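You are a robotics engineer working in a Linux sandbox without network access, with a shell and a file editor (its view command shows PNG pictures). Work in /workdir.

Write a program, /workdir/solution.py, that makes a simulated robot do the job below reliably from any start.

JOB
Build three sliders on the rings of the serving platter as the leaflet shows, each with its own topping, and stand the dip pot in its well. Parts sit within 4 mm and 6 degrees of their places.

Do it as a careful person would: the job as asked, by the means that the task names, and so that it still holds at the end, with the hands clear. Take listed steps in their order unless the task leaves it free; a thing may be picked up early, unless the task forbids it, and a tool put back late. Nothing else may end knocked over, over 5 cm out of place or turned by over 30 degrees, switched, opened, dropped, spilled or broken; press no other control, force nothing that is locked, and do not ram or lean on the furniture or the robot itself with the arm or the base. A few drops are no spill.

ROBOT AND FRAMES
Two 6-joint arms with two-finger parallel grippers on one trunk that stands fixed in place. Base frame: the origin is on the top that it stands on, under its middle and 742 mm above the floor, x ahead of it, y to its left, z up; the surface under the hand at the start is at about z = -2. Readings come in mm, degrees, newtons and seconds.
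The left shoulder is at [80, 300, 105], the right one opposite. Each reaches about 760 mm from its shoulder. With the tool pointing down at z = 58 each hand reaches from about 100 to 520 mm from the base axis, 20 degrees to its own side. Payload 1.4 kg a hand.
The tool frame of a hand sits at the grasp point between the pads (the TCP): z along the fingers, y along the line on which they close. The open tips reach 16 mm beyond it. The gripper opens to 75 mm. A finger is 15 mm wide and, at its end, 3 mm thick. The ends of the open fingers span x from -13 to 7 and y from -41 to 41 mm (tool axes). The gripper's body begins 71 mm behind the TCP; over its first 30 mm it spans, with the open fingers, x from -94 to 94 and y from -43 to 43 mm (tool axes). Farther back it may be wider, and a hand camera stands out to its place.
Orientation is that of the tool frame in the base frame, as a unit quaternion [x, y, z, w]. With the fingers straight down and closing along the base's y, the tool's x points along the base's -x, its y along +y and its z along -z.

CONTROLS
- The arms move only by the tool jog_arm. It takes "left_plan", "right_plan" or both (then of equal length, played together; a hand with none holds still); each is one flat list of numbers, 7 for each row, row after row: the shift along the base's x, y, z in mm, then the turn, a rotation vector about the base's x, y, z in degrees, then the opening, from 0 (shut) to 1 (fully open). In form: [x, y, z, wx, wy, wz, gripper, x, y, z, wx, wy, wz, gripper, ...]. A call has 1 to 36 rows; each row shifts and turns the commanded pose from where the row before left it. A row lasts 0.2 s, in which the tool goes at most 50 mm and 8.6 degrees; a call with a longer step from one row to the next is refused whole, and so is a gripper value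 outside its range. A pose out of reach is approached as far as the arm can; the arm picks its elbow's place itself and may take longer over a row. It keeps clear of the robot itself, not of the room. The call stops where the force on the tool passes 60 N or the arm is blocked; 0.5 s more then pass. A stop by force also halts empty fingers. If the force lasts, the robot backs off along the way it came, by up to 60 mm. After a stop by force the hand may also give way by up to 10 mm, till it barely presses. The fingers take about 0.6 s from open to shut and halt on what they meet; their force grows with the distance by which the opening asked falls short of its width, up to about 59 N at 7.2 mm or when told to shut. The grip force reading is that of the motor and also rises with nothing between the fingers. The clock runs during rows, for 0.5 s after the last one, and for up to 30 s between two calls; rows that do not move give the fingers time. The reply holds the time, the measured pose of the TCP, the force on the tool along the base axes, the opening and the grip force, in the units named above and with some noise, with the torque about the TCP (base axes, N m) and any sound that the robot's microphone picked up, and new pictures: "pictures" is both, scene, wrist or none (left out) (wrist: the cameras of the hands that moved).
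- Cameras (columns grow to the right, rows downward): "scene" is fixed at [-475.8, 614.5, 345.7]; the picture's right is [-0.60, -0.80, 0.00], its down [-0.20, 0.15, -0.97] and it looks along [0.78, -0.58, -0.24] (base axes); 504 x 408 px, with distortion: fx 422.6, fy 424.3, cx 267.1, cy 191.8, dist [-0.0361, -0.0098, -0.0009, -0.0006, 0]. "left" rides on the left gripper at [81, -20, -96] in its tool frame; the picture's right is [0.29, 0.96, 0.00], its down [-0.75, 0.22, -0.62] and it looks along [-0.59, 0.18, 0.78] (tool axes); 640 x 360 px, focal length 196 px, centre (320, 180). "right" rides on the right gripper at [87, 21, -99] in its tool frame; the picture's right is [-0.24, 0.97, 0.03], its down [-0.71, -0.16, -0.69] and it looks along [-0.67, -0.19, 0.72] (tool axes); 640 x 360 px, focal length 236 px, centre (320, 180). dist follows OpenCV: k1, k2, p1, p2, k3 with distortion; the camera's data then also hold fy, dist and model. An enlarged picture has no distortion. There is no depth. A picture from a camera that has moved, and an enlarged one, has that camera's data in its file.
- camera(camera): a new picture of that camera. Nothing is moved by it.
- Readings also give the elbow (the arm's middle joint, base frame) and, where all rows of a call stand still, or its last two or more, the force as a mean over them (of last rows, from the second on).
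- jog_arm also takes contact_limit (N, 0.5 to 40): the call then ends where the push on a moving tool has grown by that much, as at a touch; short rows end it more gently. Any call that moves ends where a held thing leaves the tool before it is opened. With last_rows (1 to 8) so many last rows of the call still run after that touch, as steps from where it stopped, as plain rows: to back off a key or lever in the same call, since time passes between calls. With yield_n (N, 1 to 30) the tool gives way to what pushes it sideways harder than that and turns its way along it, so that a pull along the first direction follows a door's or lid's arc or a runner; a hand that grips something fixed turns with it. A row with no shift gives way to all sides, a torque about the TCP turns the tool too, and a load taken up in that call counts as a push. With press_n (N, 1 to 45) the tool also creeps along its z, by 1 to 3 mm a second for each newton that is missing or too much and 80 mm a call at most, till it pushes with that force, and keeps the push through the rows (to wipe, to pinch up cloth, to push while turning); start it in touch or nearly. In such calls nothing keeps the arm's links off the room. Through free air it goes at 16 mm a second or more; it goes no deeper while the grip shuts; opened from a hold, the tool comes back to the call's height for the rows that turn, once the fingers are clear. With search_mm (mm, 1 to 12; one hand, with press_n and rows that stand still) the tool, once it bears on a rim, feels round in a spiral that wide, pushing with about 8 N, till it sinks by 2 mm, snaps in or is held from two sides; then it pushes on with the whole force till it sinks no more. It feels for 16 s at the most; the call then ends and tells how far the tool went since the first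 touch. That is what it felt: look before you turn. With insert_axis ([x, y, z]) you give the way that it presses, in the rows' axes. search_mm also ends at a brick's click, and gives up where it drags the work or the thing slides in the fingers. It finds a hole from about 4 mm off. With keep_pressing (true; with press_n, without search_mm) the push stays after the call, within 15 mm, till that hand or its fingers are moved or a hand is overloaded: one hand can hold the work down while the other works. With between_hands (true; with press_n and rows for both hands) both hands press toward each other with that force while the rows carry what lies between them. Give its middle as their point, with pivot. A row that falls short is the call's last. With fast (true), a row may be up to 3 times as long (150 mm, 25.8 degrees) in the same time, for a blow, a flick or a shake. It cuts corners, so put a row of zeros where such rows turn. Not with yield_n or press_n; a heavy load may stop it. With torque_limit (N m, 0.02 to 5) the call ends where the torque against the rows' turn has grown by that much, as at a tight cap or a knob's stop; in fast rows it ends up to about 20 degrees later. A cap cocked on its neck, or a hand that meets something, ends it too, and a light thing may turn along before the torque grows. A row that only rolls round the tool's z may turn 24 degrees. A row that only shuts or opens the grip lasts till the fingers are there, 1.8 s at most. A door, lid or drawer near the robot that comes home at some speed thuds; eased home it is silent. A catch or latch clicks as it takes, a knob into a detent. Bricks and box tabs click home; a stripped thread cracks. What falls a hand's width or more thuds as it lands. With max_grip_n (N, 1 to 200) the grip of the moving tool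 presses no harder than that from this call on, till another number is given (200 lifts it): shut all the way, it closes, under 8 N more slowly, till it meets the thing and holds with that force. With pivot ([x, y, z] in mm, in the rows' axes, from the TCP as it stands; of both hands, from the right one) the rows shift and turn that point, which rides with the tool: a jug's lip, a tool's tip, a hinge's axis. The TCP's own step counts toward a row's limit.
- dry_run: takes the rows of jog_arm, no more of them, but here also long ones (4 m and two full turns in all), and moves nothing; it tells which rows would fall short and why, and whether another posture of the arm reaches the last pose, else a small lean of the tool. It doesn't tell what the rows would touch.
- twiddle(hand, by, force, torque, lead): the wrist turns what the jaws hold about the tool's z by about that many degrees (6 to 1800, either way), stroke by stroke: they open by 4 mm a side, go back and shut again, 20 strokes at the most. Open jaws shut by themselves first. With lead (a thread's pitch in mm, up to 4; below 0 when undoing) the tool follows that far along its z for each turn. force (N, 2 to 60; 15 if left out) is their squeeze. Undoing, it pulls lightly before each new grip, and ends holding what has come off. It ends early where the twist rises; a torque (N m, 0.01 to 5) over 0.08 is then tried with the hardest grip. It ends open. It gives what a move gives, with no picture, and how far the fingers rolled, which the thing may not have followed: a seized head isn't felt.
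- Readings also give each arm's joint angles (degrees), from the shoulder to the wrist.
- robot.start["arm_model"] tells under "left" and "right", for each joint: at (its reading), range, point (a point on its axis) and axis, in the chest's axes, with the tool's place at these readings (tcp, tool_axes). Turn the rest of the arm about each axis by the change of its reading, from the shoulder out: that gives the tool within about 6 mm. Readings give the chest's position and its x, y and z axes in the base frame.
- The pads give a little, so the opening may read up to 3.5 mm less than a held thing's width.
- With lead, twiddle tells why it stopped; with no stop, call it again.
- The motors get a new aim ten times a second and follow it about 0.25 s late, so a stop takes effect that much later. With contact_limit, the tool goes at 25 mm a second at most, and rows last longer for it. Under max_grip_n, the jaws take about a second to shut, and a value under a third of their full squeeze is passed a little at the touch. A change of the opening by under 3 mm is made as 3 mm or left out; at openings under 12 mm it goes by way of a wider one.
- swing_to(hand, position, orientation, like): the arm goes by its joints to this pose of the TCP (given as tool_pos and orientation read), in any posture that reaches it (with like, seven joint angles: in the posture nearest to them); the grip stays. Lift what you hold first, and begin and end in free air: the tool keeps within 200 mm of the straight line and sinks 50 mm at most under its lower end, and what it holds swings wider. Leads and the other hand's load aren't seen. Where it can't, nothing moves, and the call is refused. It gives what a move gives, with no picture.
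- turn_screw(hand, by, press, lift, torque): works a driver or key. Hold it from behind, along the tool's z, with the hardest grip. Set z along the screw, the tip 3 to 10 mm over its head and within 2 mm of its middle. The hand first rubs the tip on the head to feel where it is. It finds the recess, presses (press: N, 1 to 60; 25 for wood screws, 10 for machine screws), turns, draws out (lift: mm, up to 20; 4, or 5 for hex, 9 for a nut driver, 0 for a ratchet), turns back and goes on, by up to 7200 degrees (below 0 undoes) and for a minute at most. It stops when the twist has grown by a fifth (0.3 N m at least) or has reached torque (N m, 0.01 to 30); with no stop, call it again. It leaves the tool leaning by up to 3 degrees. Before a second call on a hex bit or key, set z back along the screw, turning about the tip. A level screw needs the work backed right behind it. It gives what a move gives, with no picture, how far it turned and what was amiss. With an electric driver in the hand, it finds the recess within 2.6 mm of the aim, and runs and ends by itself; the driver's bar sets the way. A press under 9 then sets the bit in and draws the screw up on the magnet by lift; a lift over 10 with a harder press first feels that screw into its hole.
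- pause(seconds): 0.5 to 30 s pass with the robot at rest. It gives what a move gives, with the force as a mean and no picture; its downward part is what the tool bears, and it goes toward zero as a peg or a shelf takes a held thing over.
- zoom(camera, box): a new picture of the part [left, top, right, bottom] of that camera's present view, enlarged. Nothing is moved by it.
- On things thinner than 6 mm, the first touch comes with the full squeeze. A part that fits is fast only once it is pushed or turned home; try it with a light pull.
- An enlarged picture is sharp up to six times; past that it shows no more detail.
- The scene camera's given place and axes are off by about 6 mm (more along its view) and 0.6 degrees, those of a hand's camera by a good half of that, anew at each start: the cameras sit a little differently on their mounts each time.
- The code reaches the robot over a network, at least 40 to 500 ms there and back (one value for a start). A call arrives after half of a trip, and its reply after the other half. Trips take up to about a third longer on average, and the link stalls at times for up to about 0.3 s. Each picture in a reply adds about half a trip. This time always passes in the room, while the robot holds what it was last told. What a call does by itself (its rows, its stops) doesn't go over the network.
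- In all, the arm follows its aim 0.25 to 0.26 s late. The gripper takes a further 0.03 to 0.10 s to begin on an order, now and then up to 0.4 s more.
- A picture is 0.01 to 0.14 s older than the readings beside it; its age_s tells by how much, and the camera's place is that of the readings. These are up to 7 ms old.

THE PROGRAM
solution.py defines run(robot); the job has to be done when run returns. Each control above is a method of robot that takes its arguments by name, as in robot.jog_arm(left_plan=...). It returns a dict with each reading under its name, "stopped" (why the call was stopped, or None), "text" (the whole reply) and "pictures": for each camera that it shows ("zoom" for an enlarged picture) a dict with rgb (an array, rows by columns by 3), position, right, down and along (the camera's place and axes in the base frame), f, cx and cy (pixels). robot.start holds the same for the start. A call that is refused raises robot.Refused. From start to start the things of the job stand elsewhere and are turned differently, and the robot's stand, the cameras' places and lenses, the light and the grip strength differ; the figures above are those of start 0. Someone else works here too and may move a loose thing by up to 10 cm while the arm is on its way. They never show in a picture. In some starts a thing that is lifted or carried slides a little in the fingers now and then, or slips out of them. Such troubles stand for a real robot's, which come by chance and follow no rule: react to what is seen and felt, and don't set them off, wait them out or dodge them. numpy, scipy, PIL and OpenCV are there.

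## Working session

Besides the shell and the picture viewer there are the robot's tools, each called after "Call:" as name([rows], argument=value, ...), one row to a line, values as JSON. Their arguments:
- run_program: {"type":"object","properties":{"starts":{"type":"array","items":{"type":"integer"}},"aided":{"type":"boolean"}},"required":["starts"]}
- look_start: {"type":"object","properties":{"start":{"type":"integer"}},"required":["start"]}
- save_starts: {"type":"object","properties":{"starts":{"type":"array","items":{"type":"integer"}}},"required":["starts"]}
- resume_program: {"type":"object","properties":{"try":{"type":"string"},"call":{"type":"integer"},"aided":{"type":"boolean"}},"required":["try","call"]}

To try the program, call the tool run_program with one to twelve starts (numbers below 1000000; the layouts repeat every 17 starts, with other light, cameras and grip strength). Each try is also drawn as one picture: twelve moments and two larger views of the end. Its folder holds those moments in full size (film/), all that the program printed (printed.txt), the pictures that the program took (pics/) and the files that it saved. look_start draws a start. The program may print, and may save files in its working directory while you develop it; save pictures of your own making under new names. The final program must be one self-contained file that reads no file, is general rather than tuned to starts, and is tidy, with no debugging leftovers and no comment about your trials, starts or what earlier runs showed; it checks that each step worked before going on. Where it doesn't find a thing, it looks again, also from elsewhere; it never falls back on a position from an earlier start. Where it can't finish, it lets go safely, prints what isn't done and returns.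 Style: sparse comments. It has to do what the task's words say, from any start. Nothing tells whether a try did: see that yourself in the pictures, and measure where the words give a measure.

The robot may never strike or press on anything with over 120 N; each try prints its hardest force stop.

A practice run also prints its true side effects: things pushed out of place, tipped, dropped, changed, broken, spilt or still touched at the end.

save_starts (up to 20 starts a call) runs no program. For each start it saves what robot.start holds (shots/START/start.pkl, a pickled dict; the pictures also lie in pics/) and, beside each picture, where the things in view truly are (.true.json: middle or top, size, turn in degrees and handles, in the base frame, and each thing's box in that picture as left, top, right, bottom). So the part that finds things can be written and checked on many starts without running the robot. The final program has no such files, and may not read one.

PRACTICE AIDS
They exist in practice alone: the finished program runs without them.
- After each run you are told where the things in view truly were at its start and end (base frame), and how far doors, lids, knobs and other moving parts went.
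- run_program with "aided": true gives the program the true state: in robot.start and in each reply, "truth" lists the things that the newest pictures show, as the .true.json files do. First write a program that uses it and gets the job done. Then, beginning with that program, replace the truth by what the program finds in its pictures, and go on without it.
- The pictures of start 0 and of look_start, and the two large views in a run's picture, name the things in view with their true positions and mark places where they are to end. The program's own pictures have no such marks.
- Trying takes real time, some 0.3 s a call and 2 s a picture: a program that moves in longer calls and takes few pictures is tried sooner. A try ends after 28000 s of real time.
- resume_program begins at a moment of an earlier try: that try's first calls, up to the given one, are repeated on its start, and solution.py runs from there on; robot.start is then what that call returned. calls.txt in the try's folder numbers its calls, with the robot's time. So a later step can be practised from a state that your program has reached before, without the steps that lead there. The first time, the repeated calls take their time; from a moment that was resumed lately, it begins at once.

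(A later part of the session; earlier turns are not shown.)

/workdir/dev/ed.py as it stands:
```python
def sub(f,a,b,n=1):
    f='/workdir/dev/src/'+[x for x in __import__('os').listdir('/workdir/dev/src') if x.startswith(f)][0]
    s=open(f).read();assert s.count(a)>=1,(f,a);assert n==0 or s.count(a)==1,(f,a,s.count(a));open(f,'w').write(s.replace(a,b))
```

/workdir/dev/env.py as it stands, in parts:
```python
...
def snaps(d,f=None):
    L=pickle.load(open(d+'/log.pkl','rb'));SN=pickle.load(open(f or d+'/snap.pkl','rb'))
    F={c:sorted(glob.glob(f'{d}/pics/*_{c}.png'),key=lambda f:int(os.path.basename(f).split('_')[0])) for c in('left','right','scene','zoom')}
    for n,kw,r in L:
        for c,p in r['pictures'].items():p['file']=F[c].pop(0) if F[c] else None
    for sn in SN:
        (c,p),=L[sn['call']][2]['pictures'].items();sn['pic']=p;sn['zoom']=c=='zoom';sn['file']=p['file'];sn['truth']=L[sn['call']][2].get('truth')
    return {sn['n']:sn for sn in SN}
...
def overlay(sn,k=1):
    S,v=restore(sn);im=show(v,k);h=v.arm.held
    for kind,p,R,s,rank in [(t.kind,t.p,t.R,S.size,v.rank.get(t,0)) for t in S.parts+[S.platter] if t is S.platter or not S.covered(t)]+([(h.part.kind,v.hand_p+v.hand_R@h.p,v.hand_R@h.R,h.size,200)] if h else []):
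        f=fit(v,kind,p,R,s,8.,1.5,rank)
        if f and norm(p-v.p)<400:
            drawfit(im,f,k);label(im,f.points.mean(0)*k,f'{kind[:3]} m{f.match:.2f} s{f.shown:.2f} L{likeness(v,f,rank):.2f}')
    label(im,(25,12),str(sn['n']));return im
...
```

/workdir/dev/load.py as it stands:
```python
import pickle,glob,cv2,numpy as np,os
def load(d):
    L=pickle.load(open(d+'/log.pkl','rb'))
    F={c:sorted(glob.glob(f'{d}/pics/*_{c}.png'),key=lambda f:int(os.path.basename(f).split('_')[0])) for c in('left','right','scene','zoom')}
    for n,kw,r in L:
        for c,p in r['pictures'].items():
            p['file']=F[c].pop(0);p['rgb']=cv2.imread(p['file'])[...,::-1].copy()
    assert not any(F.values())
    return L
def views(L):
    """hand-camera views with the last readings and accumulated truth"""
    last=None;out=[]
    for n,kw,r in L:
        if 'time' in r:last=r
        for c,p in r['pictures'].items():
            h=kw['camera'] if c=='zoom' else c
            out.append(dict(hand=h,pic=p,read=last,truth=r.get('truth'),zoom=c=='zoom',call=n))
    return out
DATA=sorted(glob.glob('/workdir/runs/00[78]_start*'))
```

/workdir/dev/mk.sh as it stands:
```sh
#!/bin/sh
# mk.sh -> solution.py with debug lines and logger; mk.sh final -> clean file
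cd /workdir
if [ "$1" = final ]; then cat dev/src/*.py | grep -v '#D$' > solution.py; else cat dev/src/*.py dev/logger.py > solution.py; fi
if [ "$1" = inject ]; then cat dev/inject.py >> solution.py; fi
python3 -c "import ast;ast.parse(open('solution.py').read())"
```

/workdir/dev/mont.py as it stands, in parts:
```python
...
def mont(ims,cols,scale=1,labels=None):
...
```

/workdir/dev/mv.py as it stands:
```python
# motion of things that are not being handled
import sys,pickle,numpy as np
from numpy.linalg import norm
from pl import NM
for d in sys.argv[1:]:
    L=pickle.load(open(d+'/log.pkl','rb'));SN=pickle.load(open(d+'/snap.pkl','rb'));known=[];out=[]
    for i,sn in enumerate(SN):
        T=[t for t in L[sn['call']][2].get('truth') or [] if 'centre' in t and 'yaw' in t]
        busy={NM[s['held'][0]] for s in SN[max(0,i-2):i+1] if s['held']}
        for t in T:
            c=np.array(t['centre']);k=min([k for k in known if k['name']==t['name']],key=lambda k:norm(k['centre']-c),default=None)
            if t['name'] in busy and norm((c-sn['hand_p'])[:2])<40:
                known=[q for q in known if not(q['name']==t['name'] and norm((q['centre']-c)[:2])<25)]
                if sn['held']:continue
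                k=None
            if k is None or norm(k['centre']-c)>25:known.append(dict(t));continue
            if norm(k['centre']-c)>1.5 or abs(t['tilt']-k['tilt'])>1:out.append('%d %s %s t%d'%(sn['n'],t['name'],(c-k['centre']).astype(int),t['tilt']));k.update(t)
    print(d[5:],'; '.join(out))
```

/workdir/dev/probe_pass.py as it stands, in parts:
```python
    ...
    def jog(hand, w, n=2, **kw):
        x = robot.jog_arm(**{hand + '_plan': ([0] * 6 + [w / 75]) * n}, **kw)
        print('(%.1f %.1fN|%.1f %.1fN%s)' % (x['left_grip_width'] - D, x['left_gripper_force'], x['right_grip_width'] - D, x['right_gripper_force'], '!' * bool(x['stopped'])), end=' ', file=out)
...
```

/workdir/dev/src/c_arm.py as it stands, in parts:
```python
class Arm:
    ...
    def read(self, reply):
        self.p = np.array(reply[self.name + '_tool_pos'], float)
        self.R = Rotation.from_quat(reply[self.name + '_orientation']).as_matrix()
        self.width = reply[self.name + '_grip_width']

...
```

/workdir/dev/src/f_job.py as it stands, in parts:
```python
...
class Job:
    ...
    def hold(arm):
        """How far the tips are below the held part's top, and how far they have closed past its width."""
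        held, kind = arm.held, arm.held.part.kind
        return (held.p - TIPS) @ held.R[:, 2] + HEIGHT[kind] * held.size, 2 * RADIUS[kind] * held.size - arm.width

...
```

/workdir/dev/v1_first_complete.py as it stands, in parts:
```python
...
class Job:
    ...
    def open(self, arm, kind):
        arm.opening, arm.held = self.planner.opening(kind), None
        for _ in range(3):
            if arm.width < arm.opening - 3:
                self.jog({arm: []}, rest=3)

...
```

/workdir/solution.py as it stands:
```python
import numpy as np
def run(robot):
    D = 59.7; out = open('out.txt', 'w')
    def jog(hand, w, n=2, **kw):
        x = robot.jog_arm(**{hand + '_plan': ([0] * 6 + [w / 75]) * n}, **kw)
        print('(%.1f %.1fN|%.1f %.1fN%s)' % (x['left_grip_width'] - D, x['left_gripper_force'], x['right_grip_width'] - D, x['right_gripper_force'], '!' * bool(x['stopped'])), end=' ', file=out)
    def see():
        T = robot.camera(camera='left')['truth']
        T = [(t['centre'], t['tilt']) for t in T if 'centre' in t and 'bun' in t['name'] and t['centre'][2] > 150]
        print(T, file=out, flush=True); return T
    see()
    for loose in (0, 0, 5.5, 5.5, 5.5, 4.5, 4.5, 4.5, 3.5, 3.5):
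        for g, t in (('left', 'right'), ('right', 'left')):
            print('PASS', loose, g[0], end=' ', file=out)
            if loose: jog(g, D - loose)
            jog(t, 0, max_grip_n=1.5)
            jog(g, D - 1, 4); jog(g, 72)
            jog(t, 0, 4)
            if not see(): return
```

```bash
cd /workdir && export OMP_NUM_THREADS=1 && cat > dev/t68.py <<'EOF'
import sys,pickle,numpy as np,os
np.set_printoptions(precision=2,suppress=True,linewidth=200)
Z={};S={};E=[]
for d in sys.argv[1:]:
    if not os.path.exists(d+'/log.pkl'):continue
    L=pickle.load(open(d+'/log.pkl','rb'));T=None
    for n,kw,r in L:
        if r['pictures'] and r.get('truth') and any(t['name'].startswith('serv') for t in r['truth']):T=r['truth']
    if not T or 'complete' not in open(d+'/out.txt').read():continue
    P=[t for t in T if t['name'].startswith('serv')][0];s=P['size'][0]/300;a=np.radians(P['yaw']);R=np.array([[np.cos(a),-np.sin(a)],[np.sin(a),np.cos(a)]])
    G=np.array([[-98,-32],[0,-32],[98,-32],[49,45]])*s;m=(0,'')
    for t in T:
        if 'centre' in t and t['name'].split()[-1] in('bun','patty','slice','pot'):
            e=np.linalg.norm((np.array(t['centre'][:2])-P['centre'][:2])@R-G,axis=1);k=t['name'][:3]
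            if e.min()<8:
                z={'dip':12,'bot':8,'fri':23,'tom':35,'oni':35,'pin':35.5,'ses':54+(e.argmin()==2)}[k]+9
                Z.setdefault(k,[]).append([t['centre'][2]-P['centre'][2]-z*s,*(np.array(t['foot_top_z'])-P['foot_top_z'][1])/s,*np.array(t['size'])/s]);m=max(m,(round(float(e.min()),1),k))
    E.append(f'{d[5:8]}/{d[-3:]} {m[0]}{m[1]}')
for k,x in Z.items():print(k,len(x),np.mean(x,0),np.std(x,0))
print(E)
EOF
python3 dev/t68.py runs/03[0-6]* runs/042*
```

```text
bot 108 [-0.14  0.   16.04 58.03 58.03 16.01] [0.32 0.   0.27 0.35 0.35 0.25]
fri 108 [-0.17 16.02 29.91 56.01 54.48 14.01] [0.4  0.29 0.31 0.35 0.22 0.24]
tom 36 [-0.21 29.81 39.94 51.88 50.69  9.97] [0.36 0.32 0.35 0.34 0.27 0.24]
ses 108 [-0.27 40.3  68.11 58.03 58.03 27.92] [0.44 0.62 0.67 0.35 0.35 0.26]
oni 36 [-0.07 29.97 39.97 49.94 48.69  9.97] [0.3  0.28 0.35 0.35 0.29 0.24]
pin 36 [-0.24 29.94 41.   55.01 53.52 10.94] [0.29 0.3  0.42 0.35 0.24 0.25]
dip 36 [-0.06 -5.95 29.97 51.88 50.69 35.98] [0.29 0.26 0.28 0.34 0.27 0.33]
['030/207 2.4dip', '030/216 1.8tom', '030/217 3.2ses', '030/218 3.0tom', '030/219 3.1ses', '030/220 2.6fri', '030/230 3.6bot', '030/231 2.9fri', '031/221 2.8fri', '031/222 2.6fri', '031/223 2.6ses', '031/224 3.3fri', '031/225 2.8pin', '031/226 2.5ses', '031/247 1.7oni', '034/314 3.4fri', '034/320 4.1bot', '034/321 3.4tom', '035/310 1.9pin', '035/312 2.3tom', '035/315 3.0bot', '035/320 2.2tom', '035/321 2.6bot', '036/357 1.9fri', '036/359 2.0bot', '036/361 2.8bot', '036/363 2.1tom', '036/365 2.5ses', '036/367 2.3pin', '036/369 2.6tom', '036/371 2.4ses', '036/372 2.9bot', '042/358 3.3fri', '042/360 4.2ses', '042/364 2.9tom', '042/366 1.8fri']
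```

```bash
cd /workdir && export OMP_NUM_THREADS=1 && grep "placed" runs/042_start360/out.txt | cut -c1-60; cat > dev/t69.py <<'EOF'
from env import *
SN=snaps('runs/042_start360')
ims=[overlay(SN[n],1) for n in map(int,sys.argv[1:]) if SN[n]['file']]
cv2.imwrite('dev/m1.png',mont(ims,2,1.25,['']*9))
EOF
python3 dev/t69.py 200 201 349 350
```

```text
   placed dip pot (array([-297. ,  -56.1,   -8.4]), array([-
   placed dip pot (array([ 0.5,  0.3, -0. ]), array([1.2, 0.
   placed bottom bun (array([-0.3, -0.3, -0. ]), array([ 0.1
   placed bottom bun None
   placed bottom bun (array([-0.7,  0.4,  0.1]), array([ 0.1
   placed bottom bun (array([0.4, 0.1, 0.1]), array([0.1, 0.
   placed patty (array([-0.8,  0.1,  0. ]), array([-0.2, -0.
   placed patty (array([-1.5, -2.8,  0. ]), array([-0. ,  0.
   placed patty (array([-0.6, -0.7,  0.1]), array([ 0. , -0.
   placed patty (array([-1. , -1.3,  0.1]), array([0.1, 0. ]
   placed pineapple (array([-0.1, -1.4,  0.1]), array([-0. ,
   placed tomato None
   placed tomato (array([0.2, 1. , 0.1]), array([-0.2,  0.2]
   placed onion (array([ 1. , -0.2,  0.1]), array([-0.,  0.]
   placed top bun None
   placed top bun None
   placed top bun None
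   placed top bun (array([-347.5,  137.3,  -56.4]), array([ 
   placed top bun (array([0.3, 1.7, 0.1]), array([-0., -0.])
   placed top bun (array([-0.5, -2. ,  0. ]), array([0., 0.]
   placed top bun (array([1.4, 0.4, 0.1]), array([ 0. , -0.1
   placed top bun (array([1.7, 0.9, 0.1]), array([ 0. , -0.1
```

View /workdir/dev/m1.png

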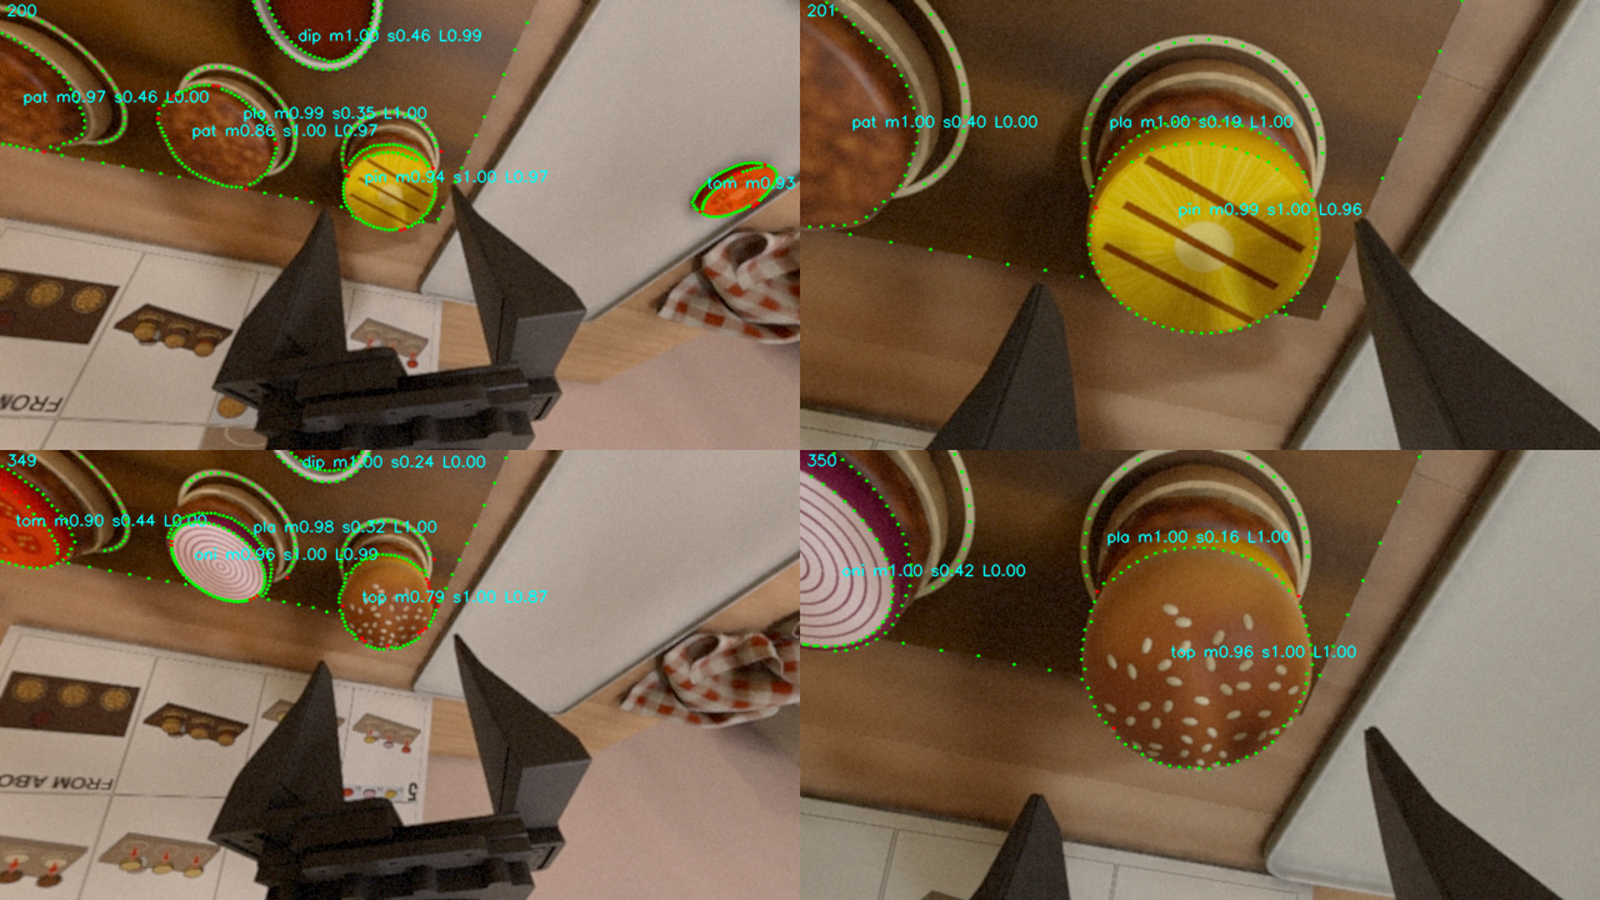

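```bash
cd /workdir && export OMP_NUM_THREADS=1 && cat > /tmp/e3.py <<'EOF'
import sys; sys.path.insert(0,'/workdir/dev')
from ed import sub
sub('f', """        # Two full grips at once would dent a bun, so one eases off as the other takes hold.
        easing = [(giver, across - 5.5), (giver, across - 2)] * (part.kind != 'dip pot')
        for arm, opening in easing + [(taker, 0.), (giver, across + 1), (giver, across + 1), (giver, 75.)]:
            arm.opening = opening
            self.jog({arm: []}, rest=2, max_grip_n=SQUEEZE[part.kind])
""", """        # Two full grips at once would dent the thin bun. The giver's lower finger bears the part till it is gripped.
        easing = [(giver, across - 4.5, 2)] * (part.kind == 'bottom bun')
        for arm, opening, rows in easing + [(taker, 0., 2), (giver, across - 1, 6), (giver, 75., 2)]:
            arm.opening = opening
            self.jog({arm: []}, rest=rows, max_grip_n=SQUEEZE[part.kind])
""")
EOF
python3 /tmp/e3.py && sed -i "s/NM\[s\['held'\]\[0\]\]/NM[s['held'][0].replace('overturned ','')]/" dev/mv.py && sh dev/mk.sh inject
```

```text
(no output)
```

Call:
run_program(starts=[362,368,370,373,374], aided=true)

```text
start 362: the program ran to its end; ended at 1068 s after 812 calls; force stops 0; side effects: none; picture: runs/044_start362/film.png
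truly, at the start (base frame, mm): serving platter middle [248.0, 113.0, 8.0], turned -25.0 degrees; fried patty middle [280.0, 526.0, 10.0], turned -83.0 degrees; tomato slice middle [246.0, -246.0, 8.0], turned -152.0 degrees; sesame top bun middle [409.0, 385.0, 17.0], turned -170.0 degrees; bottom bun middle [173.0, 448.0, 11.0], turned 99.0 degrees; fried patty middle [290.0, 442.0, 10.0], turned -33.0 degrees; onion slice middle [271.0, -330.0, 8.0], turned -34.0 degrees; sesame top bun middle [356.0, -166.0, 17.0], turned -49.0 degrees; bottom bun middle [190.0, 341.0, 11.0], turned -130.0 degrees; fried patty middle [300.0, 359.0, 10.0], turned 17.0 degrees; pineapple slice middle [254.0, -163.0, 9.0], turned 16.0 degrees; sesame top bun middle [396.0, -298.0, 17.0], turned -108.0 degrees; dip pot middle [384.0, -224.0, 20.0], turned -136.0 degrees; cream tray middle [352.0, -237.0, 5.0], turned -84.0 degrees; slider platter leaflet middle [572.0, 159.0, 132.0], turned -83.0 degrees; white tray middle [275.0, 441.0, 5.0], turned -83.0 degrees
truly, at the end (base frame, mm): serving platter middle [248.0, 113.0, 8.0], turned -25.0 degrees; bottom bun middle [236.0, 85.0, 24.0], turned 83.0 degrees; fried patty middle [151.0, 125.0, 38.0], turned 165.0 degrees; sesame top bun middle [322.0, 45.0, 69.0], turned 141.0 degrees; bottom bun middle [151.0, 124.0, 24.0], turned -35.0 degrees; fried patty middle [235.0, 85.0, 38.0], turned -117.0 degrees; sesame top bun middle [235.0, 86.0, 68.0], turned -8.0 degrees; bottom bun middle [321.0, 46.0, 24.0], turned -30.0 degrees; fried patty middle [323.0, 44.0, 38.0], turned -43.0 degrees; pineapple slice middle [323.0, 47.0, 50.0], turned 33.0 degrees; sesame top bun middle [150.0, 123.0, 68.0], turned 25.0 degrees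; dip pot middle [307.0, 133.0, 28.0], turned 119.0 degrees; white tray middle [279.0, 434.0, 5.0], turned -82.0 degrees; cream tray middle [352.0, -237.0, 5.0], turned -84.0 degrees; napkin middle [237.0, 699.0, 25.0], its own corners [[268.0, 748.0, 0.0], [112.0, 701.0, 8.0], [276.0, 633.0, 35.0], [363.0, 669.0, 2.0]], 21% lying open; slider platter leaflet middle [575.0, 158.0, 132.0], turned -84.0 degrees
The platter is complete.

start 368: the program ran to its end; ended at 1457 s after 1217 calls; force stops 0; side effects: sb heel2 broken; picture: runs/044_start368/film.png
truly, at the start (base frame, mm): serving platter middle [216.0, 120.0, 7.0], turned -170.0 degrees; bottom bun middle [250.0, 505.0, 10.0], turned -71.0 degrees; fried patty middle [332.0, 509.0, 9.0], turned -89.0 degrees; tomato slice middle [250.0, -224.0, 7.0], turned 125.0 degrees; sesame top bun middle [375.0, -132.0, 15.0], turned -150.0 degrees; bottom bun middle [257.0, 419.0, 10.0], turned -149.0 degrees; fried patty middle [333.0, 428.0, 9.0], turned -39.0 degrees; onion slice middle [282.0, -296.0, 7.0], turned -34.0 degrees; sesame top bun middle [389.0, -201.0, 15.0], turned 6.0 degrees; bottom bun middle [231.0, 357.0, 10.0], turned -92.0 degrees; fried patty middle [334.0, 346.0, 9.0], turned 11.0 degrees; sesame top bun middle [371.0, -295.0, 15.0], turned -40.0 degrees; dip pot middle [448.0, 367.0, 19.0], turned -150.0 degrees; cream tray middle [361.0, -206.0, 4.0], turned -84.0 degrees; white tray middle [319.0, 427.0, 4.0], turned -89.0 degrees; slider platter leaflet middle [608.0, 134.0, 131.0], turned -87.0 degrees
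truly, at the end (base frame, mm): serving platter middle [216.0, 120.0, 7.0], turned -170.0 degrees; bottom bun middle [211.0, 149.0, 23.0], turned -160.0 degrees; fried patty middle [303.0, 167.0, 37.0], turned 178.0 degrees; tomato slice middle [302.0, 167.0, 48.0], turned -178.0 degrees; sesame top bun middle [212.0, 151.0, 66.0], turned -138.0 degrees; bottom bun middle [121.0, 133.0, 23.0], turned -122.0 degrees; fried patty middle [212.0, 149.0, 37.0], turned -108.0 degrees; sesame top bun middle [303.0, 166.0, 66.0], turned 50.0 degrees; bottom bun middle [301.0, 166.0, 23.0], turned -156.0 degrees; fried patty middle [121.0, 134.0, 37.0], turned -50.0 degrees; pineapple slice middle [120.0, 133.0, 48.0], turned 69.0 degrees; sesame top bun middle [120.0, 134.0, 66.0], turned -54.0 degrees; dip pot middle [178.0, 70.0, 26.0], turned -62.0 degrees; white tray middle [319.0, 427.0, 4.0], turned -89.0 degrees; cream tray middle [361.0, -206.0, 4.0], turned -84.0 degrees; napkin middle [309.0, 694.0, 24.0], its own corners [[343.0, 742.0, -1.0], [184.0, 704.0, 7.0], [344.0, 626.0, 34.0], [432.0, 656.0, 1.0]], 21% lying open
The platter is complete.

start 370: the program ran to its end; ended at 315 s after 102 calls; force stops 0; side effects: none; picture: runs/044_start370/film.png
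truly, at the start (base frame, mm): serving platter middle [274.0, 179.0, 0.0], turned 171.0 degrees; bottom bun middle [255.0, -236.0, 3.0], turned -117.0 degrees; fried patty middle [442.0, 510.0, 2.0], turned -97.0 degrees; tomato slice middle [337.0, 532.0, 0.0], turned -7.0 degrees; sesame top bun middle [361.0, -152.0, 9.0], turned -139.0 degrees; bottom bun middle [322.0, 453.0, 3.0], turned 153.0 degrees; fried patty middle [433.0, 430.0, 2.0], turned -47.0 degrees; onion slice middle [244.0, -306.0, 0.0], turned -48.0 degrees; sesame top bun middle [376.0, -232.0, 9.0], turned 114.0 degrees; bottom bun middle [332.0, 355.0, 3.0], turned 67.0 degrees; fried patty middle [423.0, 350.0, 2.0], turned 3.0 degrees; pineapple slice middle [266.0, -147.0, 0.0], turned 2.0 degrees; sesame top bun middle [503.0, 346.0, 9.0], turned 105.0 degrees; dip pot middle [355.0, -303.0, 13.0], turned 34.0 degrees; cream tray middle [341.0, -238.0, -3.0], turned -98.0 degrees; white tray middle [419.0, 432.0, -3.0], turned -97.0 degrees
truly, at the end (base frame, mm): serving platter middle [355.0, 154.0, 0.0], turned 172.0 degrees; bottom bun middle [255.0, -236.0, 3.0], turned -117.0 degrees; fried patty middle [442.0, 510.0, 2.0], turned -97.0 degrees; tomato slice middle [337.0, 532.0, 0.0], turned -7.0 degrees; sesame top bun middle [361.0, -152.0, 9.0], turned -139.0 degrees; bottom bun middle [322.0, 453.0, 3.0], turned 153.0 degrees; fried patty middle [433.0, 430.0, 2.0], turned -47.0 degrees; onion slice middle [244.0, -306.0, 0.0], turned -48.0 degrees; sesame top bun middle [376.0, -232.0, 9.0], turned 114.0 degrees; bottom bun middle [332.0, 355.0, 3.0], turned 67.0 degrees; fried patty middle [423.0, 350.0, 2.0], turned 3.0 degrees; pineapple slice middle [266.0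, -147.0, 0.0], turned 2.0 degrees; sesame top bun middle [503.0, 346.0, 9.0], turned 105.0 degrees; dip pot middle [225.0, 3.0, 15.0], turned -103.0 degrees; cream tray middle [341.0, -238.0, -3.0], turned -98.0 degrees; white tray middle [419.0, 432.0, -3.0], turned -97.0 degrees
Stopped: there is no way to carry the dip pot to its place. Not in place: dip pot, bottom bun, bottom bun, bottom bun, p

start 373: the program ran to its end; ended at 1318 s after 1050 calls; force stops 0; side effects: none; picture: runs/044_start373/film.png
truly, at the start (base frame, mm): serving platter middle [307.0, 63.0, 3.0], turned 9.0 degrees; fried patty middle [304.0, 469.0, 4.0], turned -85.0 degrees; tomato slice middle [251.0, -232.0, 2.0], turned -63.0 degrees; sesame top bun middle [345.0, -149.0, 11.0], turned -88.0 degrees; bottom bun middle [193.0, 391.0, 5.0], turned 131.0 degrees; fried patty middle [311.0, 391.0, 4.0], turned -35.0 degrees; onion slice middle [255.0, -310.0, 2.0], turned -37.0 degrees; sesame top bun middle [396.0, 359.0, 11.0], turned 31.0 degrees; bottom bun middle [228.0, 315.0, 5.0], turned -125.0 degrees; fried patty middle [317.0, 313.0, 4.0], turned 15.0 degrees; sesame top bun middle [373.0, -296.0, 11.0], turned 31.0 degrees; dip pot middle [327.0, -216.0, 15.0], turned 17.0 degrees; cream tray middle [335.0, -228.0, -1.0], turned -87.0 degrees; white tray middle [297.0, 390.0, -1.0], turned -85.0 degrees; slider platter leaflet middle [597.0, 81.0, 126.0], turned -86.0 degrees; napkin middle [291.0, 661.0, 19.0], its own corners [[326.0, 709.0, -6.0], [167.0, 671.0, 2.0], [327.0, 593.0, 29.0], [415.0, 624.0, -4.0]], 21% lying open
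truly, at the end (base frame, mm): serving platter middle [311.0, 68.0, 3.0], turned 8.0 degrees; bottom bun middle [218.0, 20.0, 20.0], turned -79.0 degrees; fried patty middle [314.0, 36.0, 35.0], turned 160.0 degrees; sesame top bun middle [413.0, 50.0, 67.0], turned -82.0 degrees; bottom bun middle [316.0, 36.0, 20.0], turned 15.0 degrees; fried patty middle [218.0, 21.0, 35.0], turned -109.0 degrees; sesame top bun middle [315.0, 35.0, 66.0], turned -28.0 degrees; bottom bun middle [413.0, 49.0, 20.0], turned 139.0 degrees; fried patty middle [413.0, 49.0, 35.0], turned -76.0 degrees; pineapple slice middle [413.0, 50.0, 47.0], turned 44.0 degrees; sesame top bun middle [217.0, 20.0, 66.0], turned -65.0 degrees; dip pot middle [353.0, 120.0, 24.0], turned -146.0 degrees; white tray middle [297.0, 390.0, -1.0], turned -85.0 degrees; cream tray middle [334.0, -229.0, -1.0], turned -87.0 degrees; napkin middle [291.0, 661.0, 19.0], its own corners [[326.0, 709.0, -6.0], [167.0, 671.0, 2.0], [327.0, 593.0, 29.0], [415.0, 624.0, -4.0]], 21% lying open
The platter is complete.

start 374: the program ran to its end; ended at 1016 s after 823 calls; force stops 0; side effects: none; picture: runs/044_start374/film.png
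truly, at the start (base frame, mm): serving platter middle [270.0, 80.0, 6.0], turned -17.0 degrees; bottom bun middle [213.0, 454.0, 9.0], turned -145.0 degrees; fried patty middle [320.0, 460.0, 8.0], turned -84.0 degrees; tomato slice middle [270.0, -280.0, 6.0], turned 22.0 degrees; sesame top bun middle [423.0, 320.0, 14.0], turned 149.0 degrees; bottom bun middle [204.0, 366.0, 9.0], turned 16.0 degrees; fried patty middle [328.0, 382.0, 8.0], turned -34.0 degrees; onion slice middle [308.0, -369.0, 6.0], turned -29.0 degrees; sesame top bun middle [375.0, -274.0, 14.0], turned -150.0 degrees; bottom bun middle [253.0, 291.0, 9.0], turned 72.0 degrees; fried patty middle [336.0, 304.0, 8.0], turned 16.0 degrees; pineapple slice middle [278.0, -215.0, 6.0], turned 21.0 degrees; sesame top bun middle [390.0, -349.0, 14.0], turned -59.0 degrees; dip pot middle [386.0, -179.0, 18.0], turned -52.0 degrees; cream tray middle [376.0, -276.0, 3.0], turned -79.0 degrees; white tray middle [314.0, 381.0, 3.0], turned -84.0 degrees
truly, at the end (base frame, mm): serving platter middle [270.0, 80.0, 6.0], turned -17.0 degrees; bottom bun middle [261.0, 52.0, 22.0], turned 98.0 degrees; fried patty middle [262.0, 51.0, 36.0], turned 163.0 degrees; sesame top bun middle [173.0, 78.0, 64.0], turned 82.0 degrees; bottom bun middle [350.0, 26.0, 22.0], turned 61.0 degrees; fried patty middle [350.0, 26.0, 36.0], turned -118.0 degrees; onion slice middle [262.0, 51.0, 47.0], turned -110.0 degrees; sesame top bun middle [261.0, 52.0, 64.0], turned 93.0 degrees; bottom bun middle [174.0, 76.0, 22.0], turned -25.0 degrees; fried patty middle [174.0, 77.0, 36.0], turned -58.0 degrees; pineapple slice middle [348.0, 25.0, 47.0], turned 18.0 degrees; sesame top bun middle [349.0, 26.0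, 65.0], turned -19.0 degrees; dip pot middle [326.0, 109.0, 26.0], turned 168.0 degrees; white tray middle [314.0, 381.0, 3.0], turned -84.0 degrees; cream tray middle [373.0, -272.0, 3.0], turned -80.0 degrees; napkin middle [279.0, 643.0, 23.0], its own corners [[311.0, 692.0, -2.0], [154.0, 647.0, 6.0], [318.0, 577.0, 34.0], [405.0, 612.0, 0.0]], 21% lying open
The platter is complete.
```

```bash
cd /workdir && export OMP_NUM_THREADS=1 OPENBLAS_NUM_THREADS=1 && for d in runs/044*; do echo == $d; grep "^PLAN INJECT flip\|found\|!!\|not seen\|slid\|Stop\|Error" $d/out.txt | cut -c1-110; done; python3 dev/ev.py runs/044* | cut -c1-250; cat > dev/t70.py <<'EOF'
import re,sys
for d in sys.argv[1:]:
    L=open(f'{d}/out.txt').read().split('\n')
    for i,l in enumerate(L):
        if l.startswith('   giver'):
            w=[x for x in L[:i] if x.startswith('   width')][-1]
            if 'overturned' not in w: continue
            blk=L[i:i+20]
            off=[x for x in blk if 'offered' in x][-1]
            off=re.sub(r'np.float64|array|\s+',' ',off)
            ps=[' '.join('%.1f'%float(v) for v in x.split()[1:]) for x in blk if x.strip().startswith('pass')]
            print(d[-3:],w.strip()[17:],'|',re.sub(r'\s+',' ',re.sub(r'[(),]','',off)),' | '.join(ps))
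EOF
python3 dev/t70.py runs/044*
```

```text
== runs/044_start362
PLAN INJECT flip dip pot 0 [254.9 109.7  18.8] [17.8  0.5  0. ]
   found overturned dip pot [253.6 109.6  18. ] [-0.  0.  1.]
PLAN INJECT flip bottom bun 0 [371.5 -54.3   0.7] [ 199.9 -107.5  -18. ]
   held part not seen 41.8
   found overturned bottom bun [371.4 -52.5  -5.2] [-0.1 -0.1  1. ]
   held part not seen 45.1
   !! stopped in row 2 (left hand): the held thing left the tool; the commanded pose is now the measured one [
   !! lift first 12.153518429574966 55.359951736255134
   found bottom bun [173.2 452.4   6.5] [-0.  0.  1.]
PLAN INJECT flip top bun 0 [315.2 -36.1   2.7] [ 137.8 -114.2  -18.2]
   found overturned top bun [314.2 -34.8   4.2] [ 0.1 -0.2  1. ]
== runs/044_start368
PLAN INJECT flip dip pot 0 [ 471.6 -276.5    5.8] [-186.2  470.6  -13.7]
   !! None [('left hand out of reach, approached as far as the arm can', "row 3 (row 3: the arm can't take tha
   found overturned dip pot [ 474.6 -279.6    4. ] [-0.  0.  1.]
PLAN INJECT flip bottom bun 0 [293.4 -24.3   0.8] [-47.3 168.7 -17.9]
   found overturned bottom bun [291.3 -26.1   3.4] [0.1 0.2 1. ]
   slid
   !! lift first 11.129819159929704 54.27330139737122
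   found overturned bottom bun [207.1 118.7  20.8] [-0.1  0.1  1. ]
   !! doubt dip pot [184.   71.4  11.8]
   found overturned bottom bun [205.9 119.5  26.2] [ 0.  -0.1  1. ]
   held part not seen 49.4
   slid
   !! doubt bottom bun [305.3 171.7  18.1]
   !! doubt patty [304.6 173.6  33. ]
   !! doubt bottom bun [304.6 169.5  18.5]
PLAN INJECT flip top bun 0 [284.5 332.4   5.9] [-109.8 -206.8  -13.7]
   found overturned top bun [279.9 332.9   8.5] [ 0. -0.  1.]
   !! None [('left hand out of reach, approached as far as the arm can', "row 3 (row 3: the arm can't take tha
   !! doubt bottom bun [304.6 173.7  18.6]
   !! doubt patty [305.8 174.3  33.5]
   !! doubt tomato [305.7 175.1  46.6]
   !! doubt bottom bun [304.5 170.2  18.6]
   slid
   !! stopped in row 1 (left hand): the held thing left the tool; the commanded pose is now the measured one [
   !! lift first 2.143694807631295 51.47853180754211
   found patty [343.5 355.4   4.7] [0.  0.1 1. ]
   !! doubt patty [305.7 171.7  33.7]
== runs/044_start370
PLAN INJECT flip dip pot 0 [267.2 194.9  12.8] [24.9 -6.8  0. ]
   !! stopped in row 1 (right hand): the held thing left the tool; the commanded pose is now the measured one 
   !! None [('left hand out of reach, approached as far as the arm can', 'row 10 (row 10: joint 4 at its end (
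   !! lift first 34.5002689101468 51.37157377052924
   found overturned dip pot [252.7  -6.   -0. ] [0.  0.5 0.9]
   found overturned dip pot [550.3 -20.5   8.5] [ 0.4 -0.   0.9]
Stopped: there is no way to carry the dip pot to its place. Not in place: dip pot, bottom bun, bottom bun, bot
== runs/044_start373
PLAN INJECT flip dip pot 0 [285.2 209.   -2.4] [ 13.6 146.6 -18. ]
   found overturned dip pot [287.4 208.9  -8.1] [ 0. -0.  1.]
PLAN INJECT flip bottom bun 0 [220.6  56.8  15.5] [-73.9   6.7   0.1]
   found overturned bottom bun [220.6  57.5  20. ] [-0.   0.1  1. ]
   !! doubt bottom bun [300.7  30.3  16. ]
PLAN INJECT flip top bun 0 [325.8 194.7  -1. ] [ 49.  125.6 -17.9]
   slid
   found overturned top bun [326.7 191.7  -0.1] [-0.   0.1  1. ]
   !! doubt dip pot [338.1 114.   10.9]
   !! doubt bottom bun [401.   46.9  18.9]
   !! doubt patty [400.   47.4  35. ]
   !! doubt pineapple [399.8  48.6  49.1]
   !! doubt bottom bun [399.5  45.3  19.2]
   !! doubt patty [399.7  45.7  35.3]
== runs/044_start374
PLAN INJECT flip dip pot 0 [161.3  85.1  17.8] [-114.8  -25.2   -0. ]
   !! None [('right hand out of reach, approached as far as the arm can', "row 3 (row 3: the arm can't take th
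   found overturned dip pot [161.1  84.3  14.2] [ 0. -0.  1.]
   slid
PLAN INJECT flip bottom bun 0 [ 361.4 -195.1    5.7] [ 179.3 -252.   -13.6]
   held part not seen 49.1
   found overturned bottom bun [ 363.6 -195.5    0.1] [-0.   0.1  1. ]
   found bottom bun [234.4 373.8  11.9] [0.  0.1 1. ]
   !! stopped in row 12 (left hand): the held thing left the tool; the commanded pose is now the measured one 
   !! lift first 9.850511655235321 51.41869195772502
   found patty [381.8 280.4  12.1] [0.2 0.2 1. ]
   !! stopped in row 13 (right hand): the held thing left the tool; the commanded pose is now the measured one
   !! lift first 6.927501935958215 46.18408822334231
   found onion [ 308.3 -276.4    3.8] [-0.   0.1  1. ]
PLAN INJECT flip top bun 0 [371.4 303.5   4.9] [ 35.  262.3 -13.8]
   found overturned top bun [371.3 303.5   7.2] [ 0. -0.  1.]
044_start362 | The platter is complete. | plans 25 stock 1 moved 0 found 4 shift 1 !! 2 notseen 2 t 1067.5
      bot 1.0 fri 0.6 tom 1.4 ses 1.9 | bot 1.0 fri 0.4 oni 0.7 ses 0.7 | bot 1.2 fri 3.7 pin 3.4 ses 2.4 | dip 1.7
044_start368 | The platter is complete. | plans 44 stock 1 moved 0 found 6 shift 2 !! 14 notseen 1 t 1457.1
      bot 0.7 fri 2.7 tom 2.0 ses 2.2 | bot 0.5 fri 1.3 oni 1.3 ses 2.0 | bot 0.6 fri 0.5 ses 0.9 | dip 0.7
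044_start370 | Stopped: there is no way to carry the dip pot to its place. Not in pla | plans 3 stock 2 moved 0 found 2 shift 1 !! 3 notseen 0 t 314.8
       |  |  | 
044_start373 | The platter is complete. | plans 38 stock 1 moved 0 found 3 shift 5 !! 7 notseen 0 t 1317.6
      fri 1.3 tom 1.9 ses 2.3 | bot 0.5 fri 1.5 oni 1.1 ses 1.1 | bot 0.9 fri 0.9 pin 0.6 ses 0.6 | dip 0.7
044_start374 | The platter is complete. | plans 26 stock 1 moved 1 found 6 shift 1 !! 5 notseen 1 t 1015.7
      bot 2.2 fri 1.2 tom 1.2 ses 1.2 | bot 0.5 fri 0.9 oni 0.9/180° ses 0.5 | bot 1.9 fri 1.9 pin 0.5 ses 1.2 | dip 2.3
362 dip pot -2.1 |  offered 42 0.92 1.0 [-0.1 0.4 -0.3] [-0.7 0.9 31.7] [ -0.1 -0.1 -57.3] -2.1 -2.5 | -2.1 -2.5 | 25.0 -2.5
362 bottom bun -10.3 |  offered 99 0.91 1.0 [ 0. 0.1 -0.2] [-0.7 -1.1 18.6] [ 0. 0.2 -57.3] -3.7 19.4 | -3.7 -5.7 | -0.6 -11.6 | 19.4 -11.6
362 top bun -8.9 |  offered 261 0.85 1.0 [ 0.1 0.3 -0.6] [-4.5 -0.5 17.7] [ 1. 0.5 -57.3] -11.7 -1.6 | -0.5 -11.5 | 19.5 -11.5
368 dip pot -2.5 |  offered 42 0.92 1.0 [-0.2 0.1 -0.1] [-2.9 -1.2 32.6] [ -0.2 0.2 -57.3] -2.5 -0.9 | -2.5 -0.9 | 26.5 -0.9
368 bottom bun 2.8 |  offered 95 0.78 1.0 [ 1.7 -0.3 0.9] [ 5.8 2.1 20.1] [ 3.7 -0.4 -57.2] -3.8 20.4 | -3.8 -54.3 | -0.8 -54.3 | 20.7 -54.3
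368 bottom bun -4.9 |  offered 120 0.9 1.0 [ 0.1 -0.4 -0. ] [-1.5 -0.3 19. ] [ 0.1 0.2 -57.3] -4.9 20.5 | -4.6 -2.8 | -0.6 -7.9 | 20.4 -7.8
368 top bun -8.5 |  offered 343 0.9 1.0 [ 1.2 -0.2 -1.4] [-1.1 0.7 16.2] [ -0.3 -2.2 -57.2] -4.9 -7.2 | -1.5 -9.4 | 20.5 -9.4
373 dip pot -2.0 |  offered 42 0.9 1.0 [-1. -0.3 0. ] [-2.2 -0.5 32.8] [ 0.1 -0.1 -57.3] -2.0 -2.0 | -2.0 -1.6 | 22.4 -1.6
373 bottom bun -3.6 |  offered 127 0.83 1.0 [ 0.2 0.8 -0.4] [-3.4 0.8 18.6] [ -0.4 -0.5 -57.3] -4.0 15.8 | -4.0 -2.1 | -0.9 -7.0 | 16.2 -7.0
373 top bun -3.6 |  offered 273 0.86 1.0 [-0.3 1.2 1.9] [-1. -0.9 19.3] [ 3.3 4.2 -57. ] -3.6 -2.1 | -0.5 -6.6 | 16.6 -6.6
374 dip pot -2.8 |  offered 42 0.89 1.0 [ 0.2 -0.1 -0. ] [-0.2 -0.1 32.1] [ 0. -0.3 -57.3] -2.8 -0.8 | 0.1 -0.8 | 26.8 -0.8
374 bottom bun -4.4 |  offered 95 0.93 1.0 [ 0. 0.3 -0.5] [-1.8 -0.2 18.8] [ 0.1 0.3 -57.3] -4.4 21.0 | -4.2 -2.4 | -1.4 -7.8 | 20.8 -7.8
374 top bun -6.4 |  offered 281 0.85 1.0 [-0.5 2.9 -3.4] [ 4.1 1.8 15. ] [ 12.7 -7.3 -55.4] -6.2 -2.6 | -1.2 -6.6 | 20.8 -6.6
```

```bash
cd /workdir && export OMP_NUM_THREADS=1 && cat > dev/t71.py <<'EOF'
# when did trays / platter / leaflet move; high grip forces on soft parts
import sys,pickle,numpy as np
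for d in sys.argv[1:]:
    L=pickle.load(open(d+'/log.pkl','rb'));SN=pickle.load(open(d+'/snap.pkl','rb'));last={}
    for i,(n,kw,r) in enumerate(L):
        sn=([s for s in SN if s['call']<=i] or [None])[-1]
        for t in r.get('truth') or []:
            if 'centre' in t and t['name'].split()[-1] in('tray','platter','leaflet'):
                c=np.array(t['centre'])
                if t['name'] in last and abs(c-last[t['name']][0]).max()>1.5:
                    print(d[-3:],'call',last[t['name']][1],'->',i,'view',sn and sn['n'],t['name'],c-last[t['name']][0],sn and sn['held'] and sn['held'][0]);last[t['name']]=(c,i)
                last[t['name']]=(last.get(t['name'],(c,))[0],i)
        for a in('left','right'):
            if sn and sn['held'] and 'bun' in sn['held'][0] or sn and sn['parts'] and sn['parts'][-1][1][2]>150 and 'bun' in sn['parts'][-1][0]:
                if (r.get(a+'_gripper_force') or 0)>6 and r.get(a+'_grip_width')>20:print(d[-3:],'call',i,'view',sn['n'],a,r[a+'_gripper_force'],r[a+'_grip_width'])
EOF
python3 dev/t71.py runs/042* runs/044*
```

```text
366 call 287 view 105 right 15.5 45.3
362 call 290 -> 291 view 106 white tray [ 4. -7.  0.] bottom bun
362 call 273 -> 309 view 114 slider platter leaflet [ 3. -1.  0.] bottom bun
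362 call 602 view 240 left 8.4 46.4
368 call 439 view 160 left 6.1 39.0
368 call 441 view 161 left 6.3 39.5
368 call 448 view 165 left 6.1 39.5
368 call 865 view 343 left 10.5 49.2
370 call 63 -> 64 view 27 serving platter [ 46. -14.   0.] None
370 call 64 -> 65 view 27 serving platter [ 35. -11.   0.] None
373 call 252 view 98 right 20.5 52.4
373 call 311 -> 312 view 116 serving platter [2. 3. 0.] None
373 call 312 -> 313 view 116 serving platter [1. 2. 0.] None
373 call 659 view 252 left 15.6 50.9
373 call 661 view 252 left 7.5 49.8
373 call 663 view 253 left 6.5 51.3
373 call 665 view 254 left 6.1 51.3
373 call 666 view 254 left 6.2 51.3
373 call 667 view 254 left 6.1 51.3
373 call 672 view 257 left 6.1 51.3
373 call 676 view 259 left 6.1 51.3
373 call 677 view 259 left 6.5 51.3
373 call 678 view 259 left 6.4 51.3
373 call 680 view 259 left 6.2 51.3
373 call 681 view 259 left 6.5 51.3
374 call 659 view 254 right 6.2 46.3
374 call 675 view 260 left 7.2 50.0
374 call 760 -> 761 view 288 cream tray [-3.  4.  0.] top bun
```

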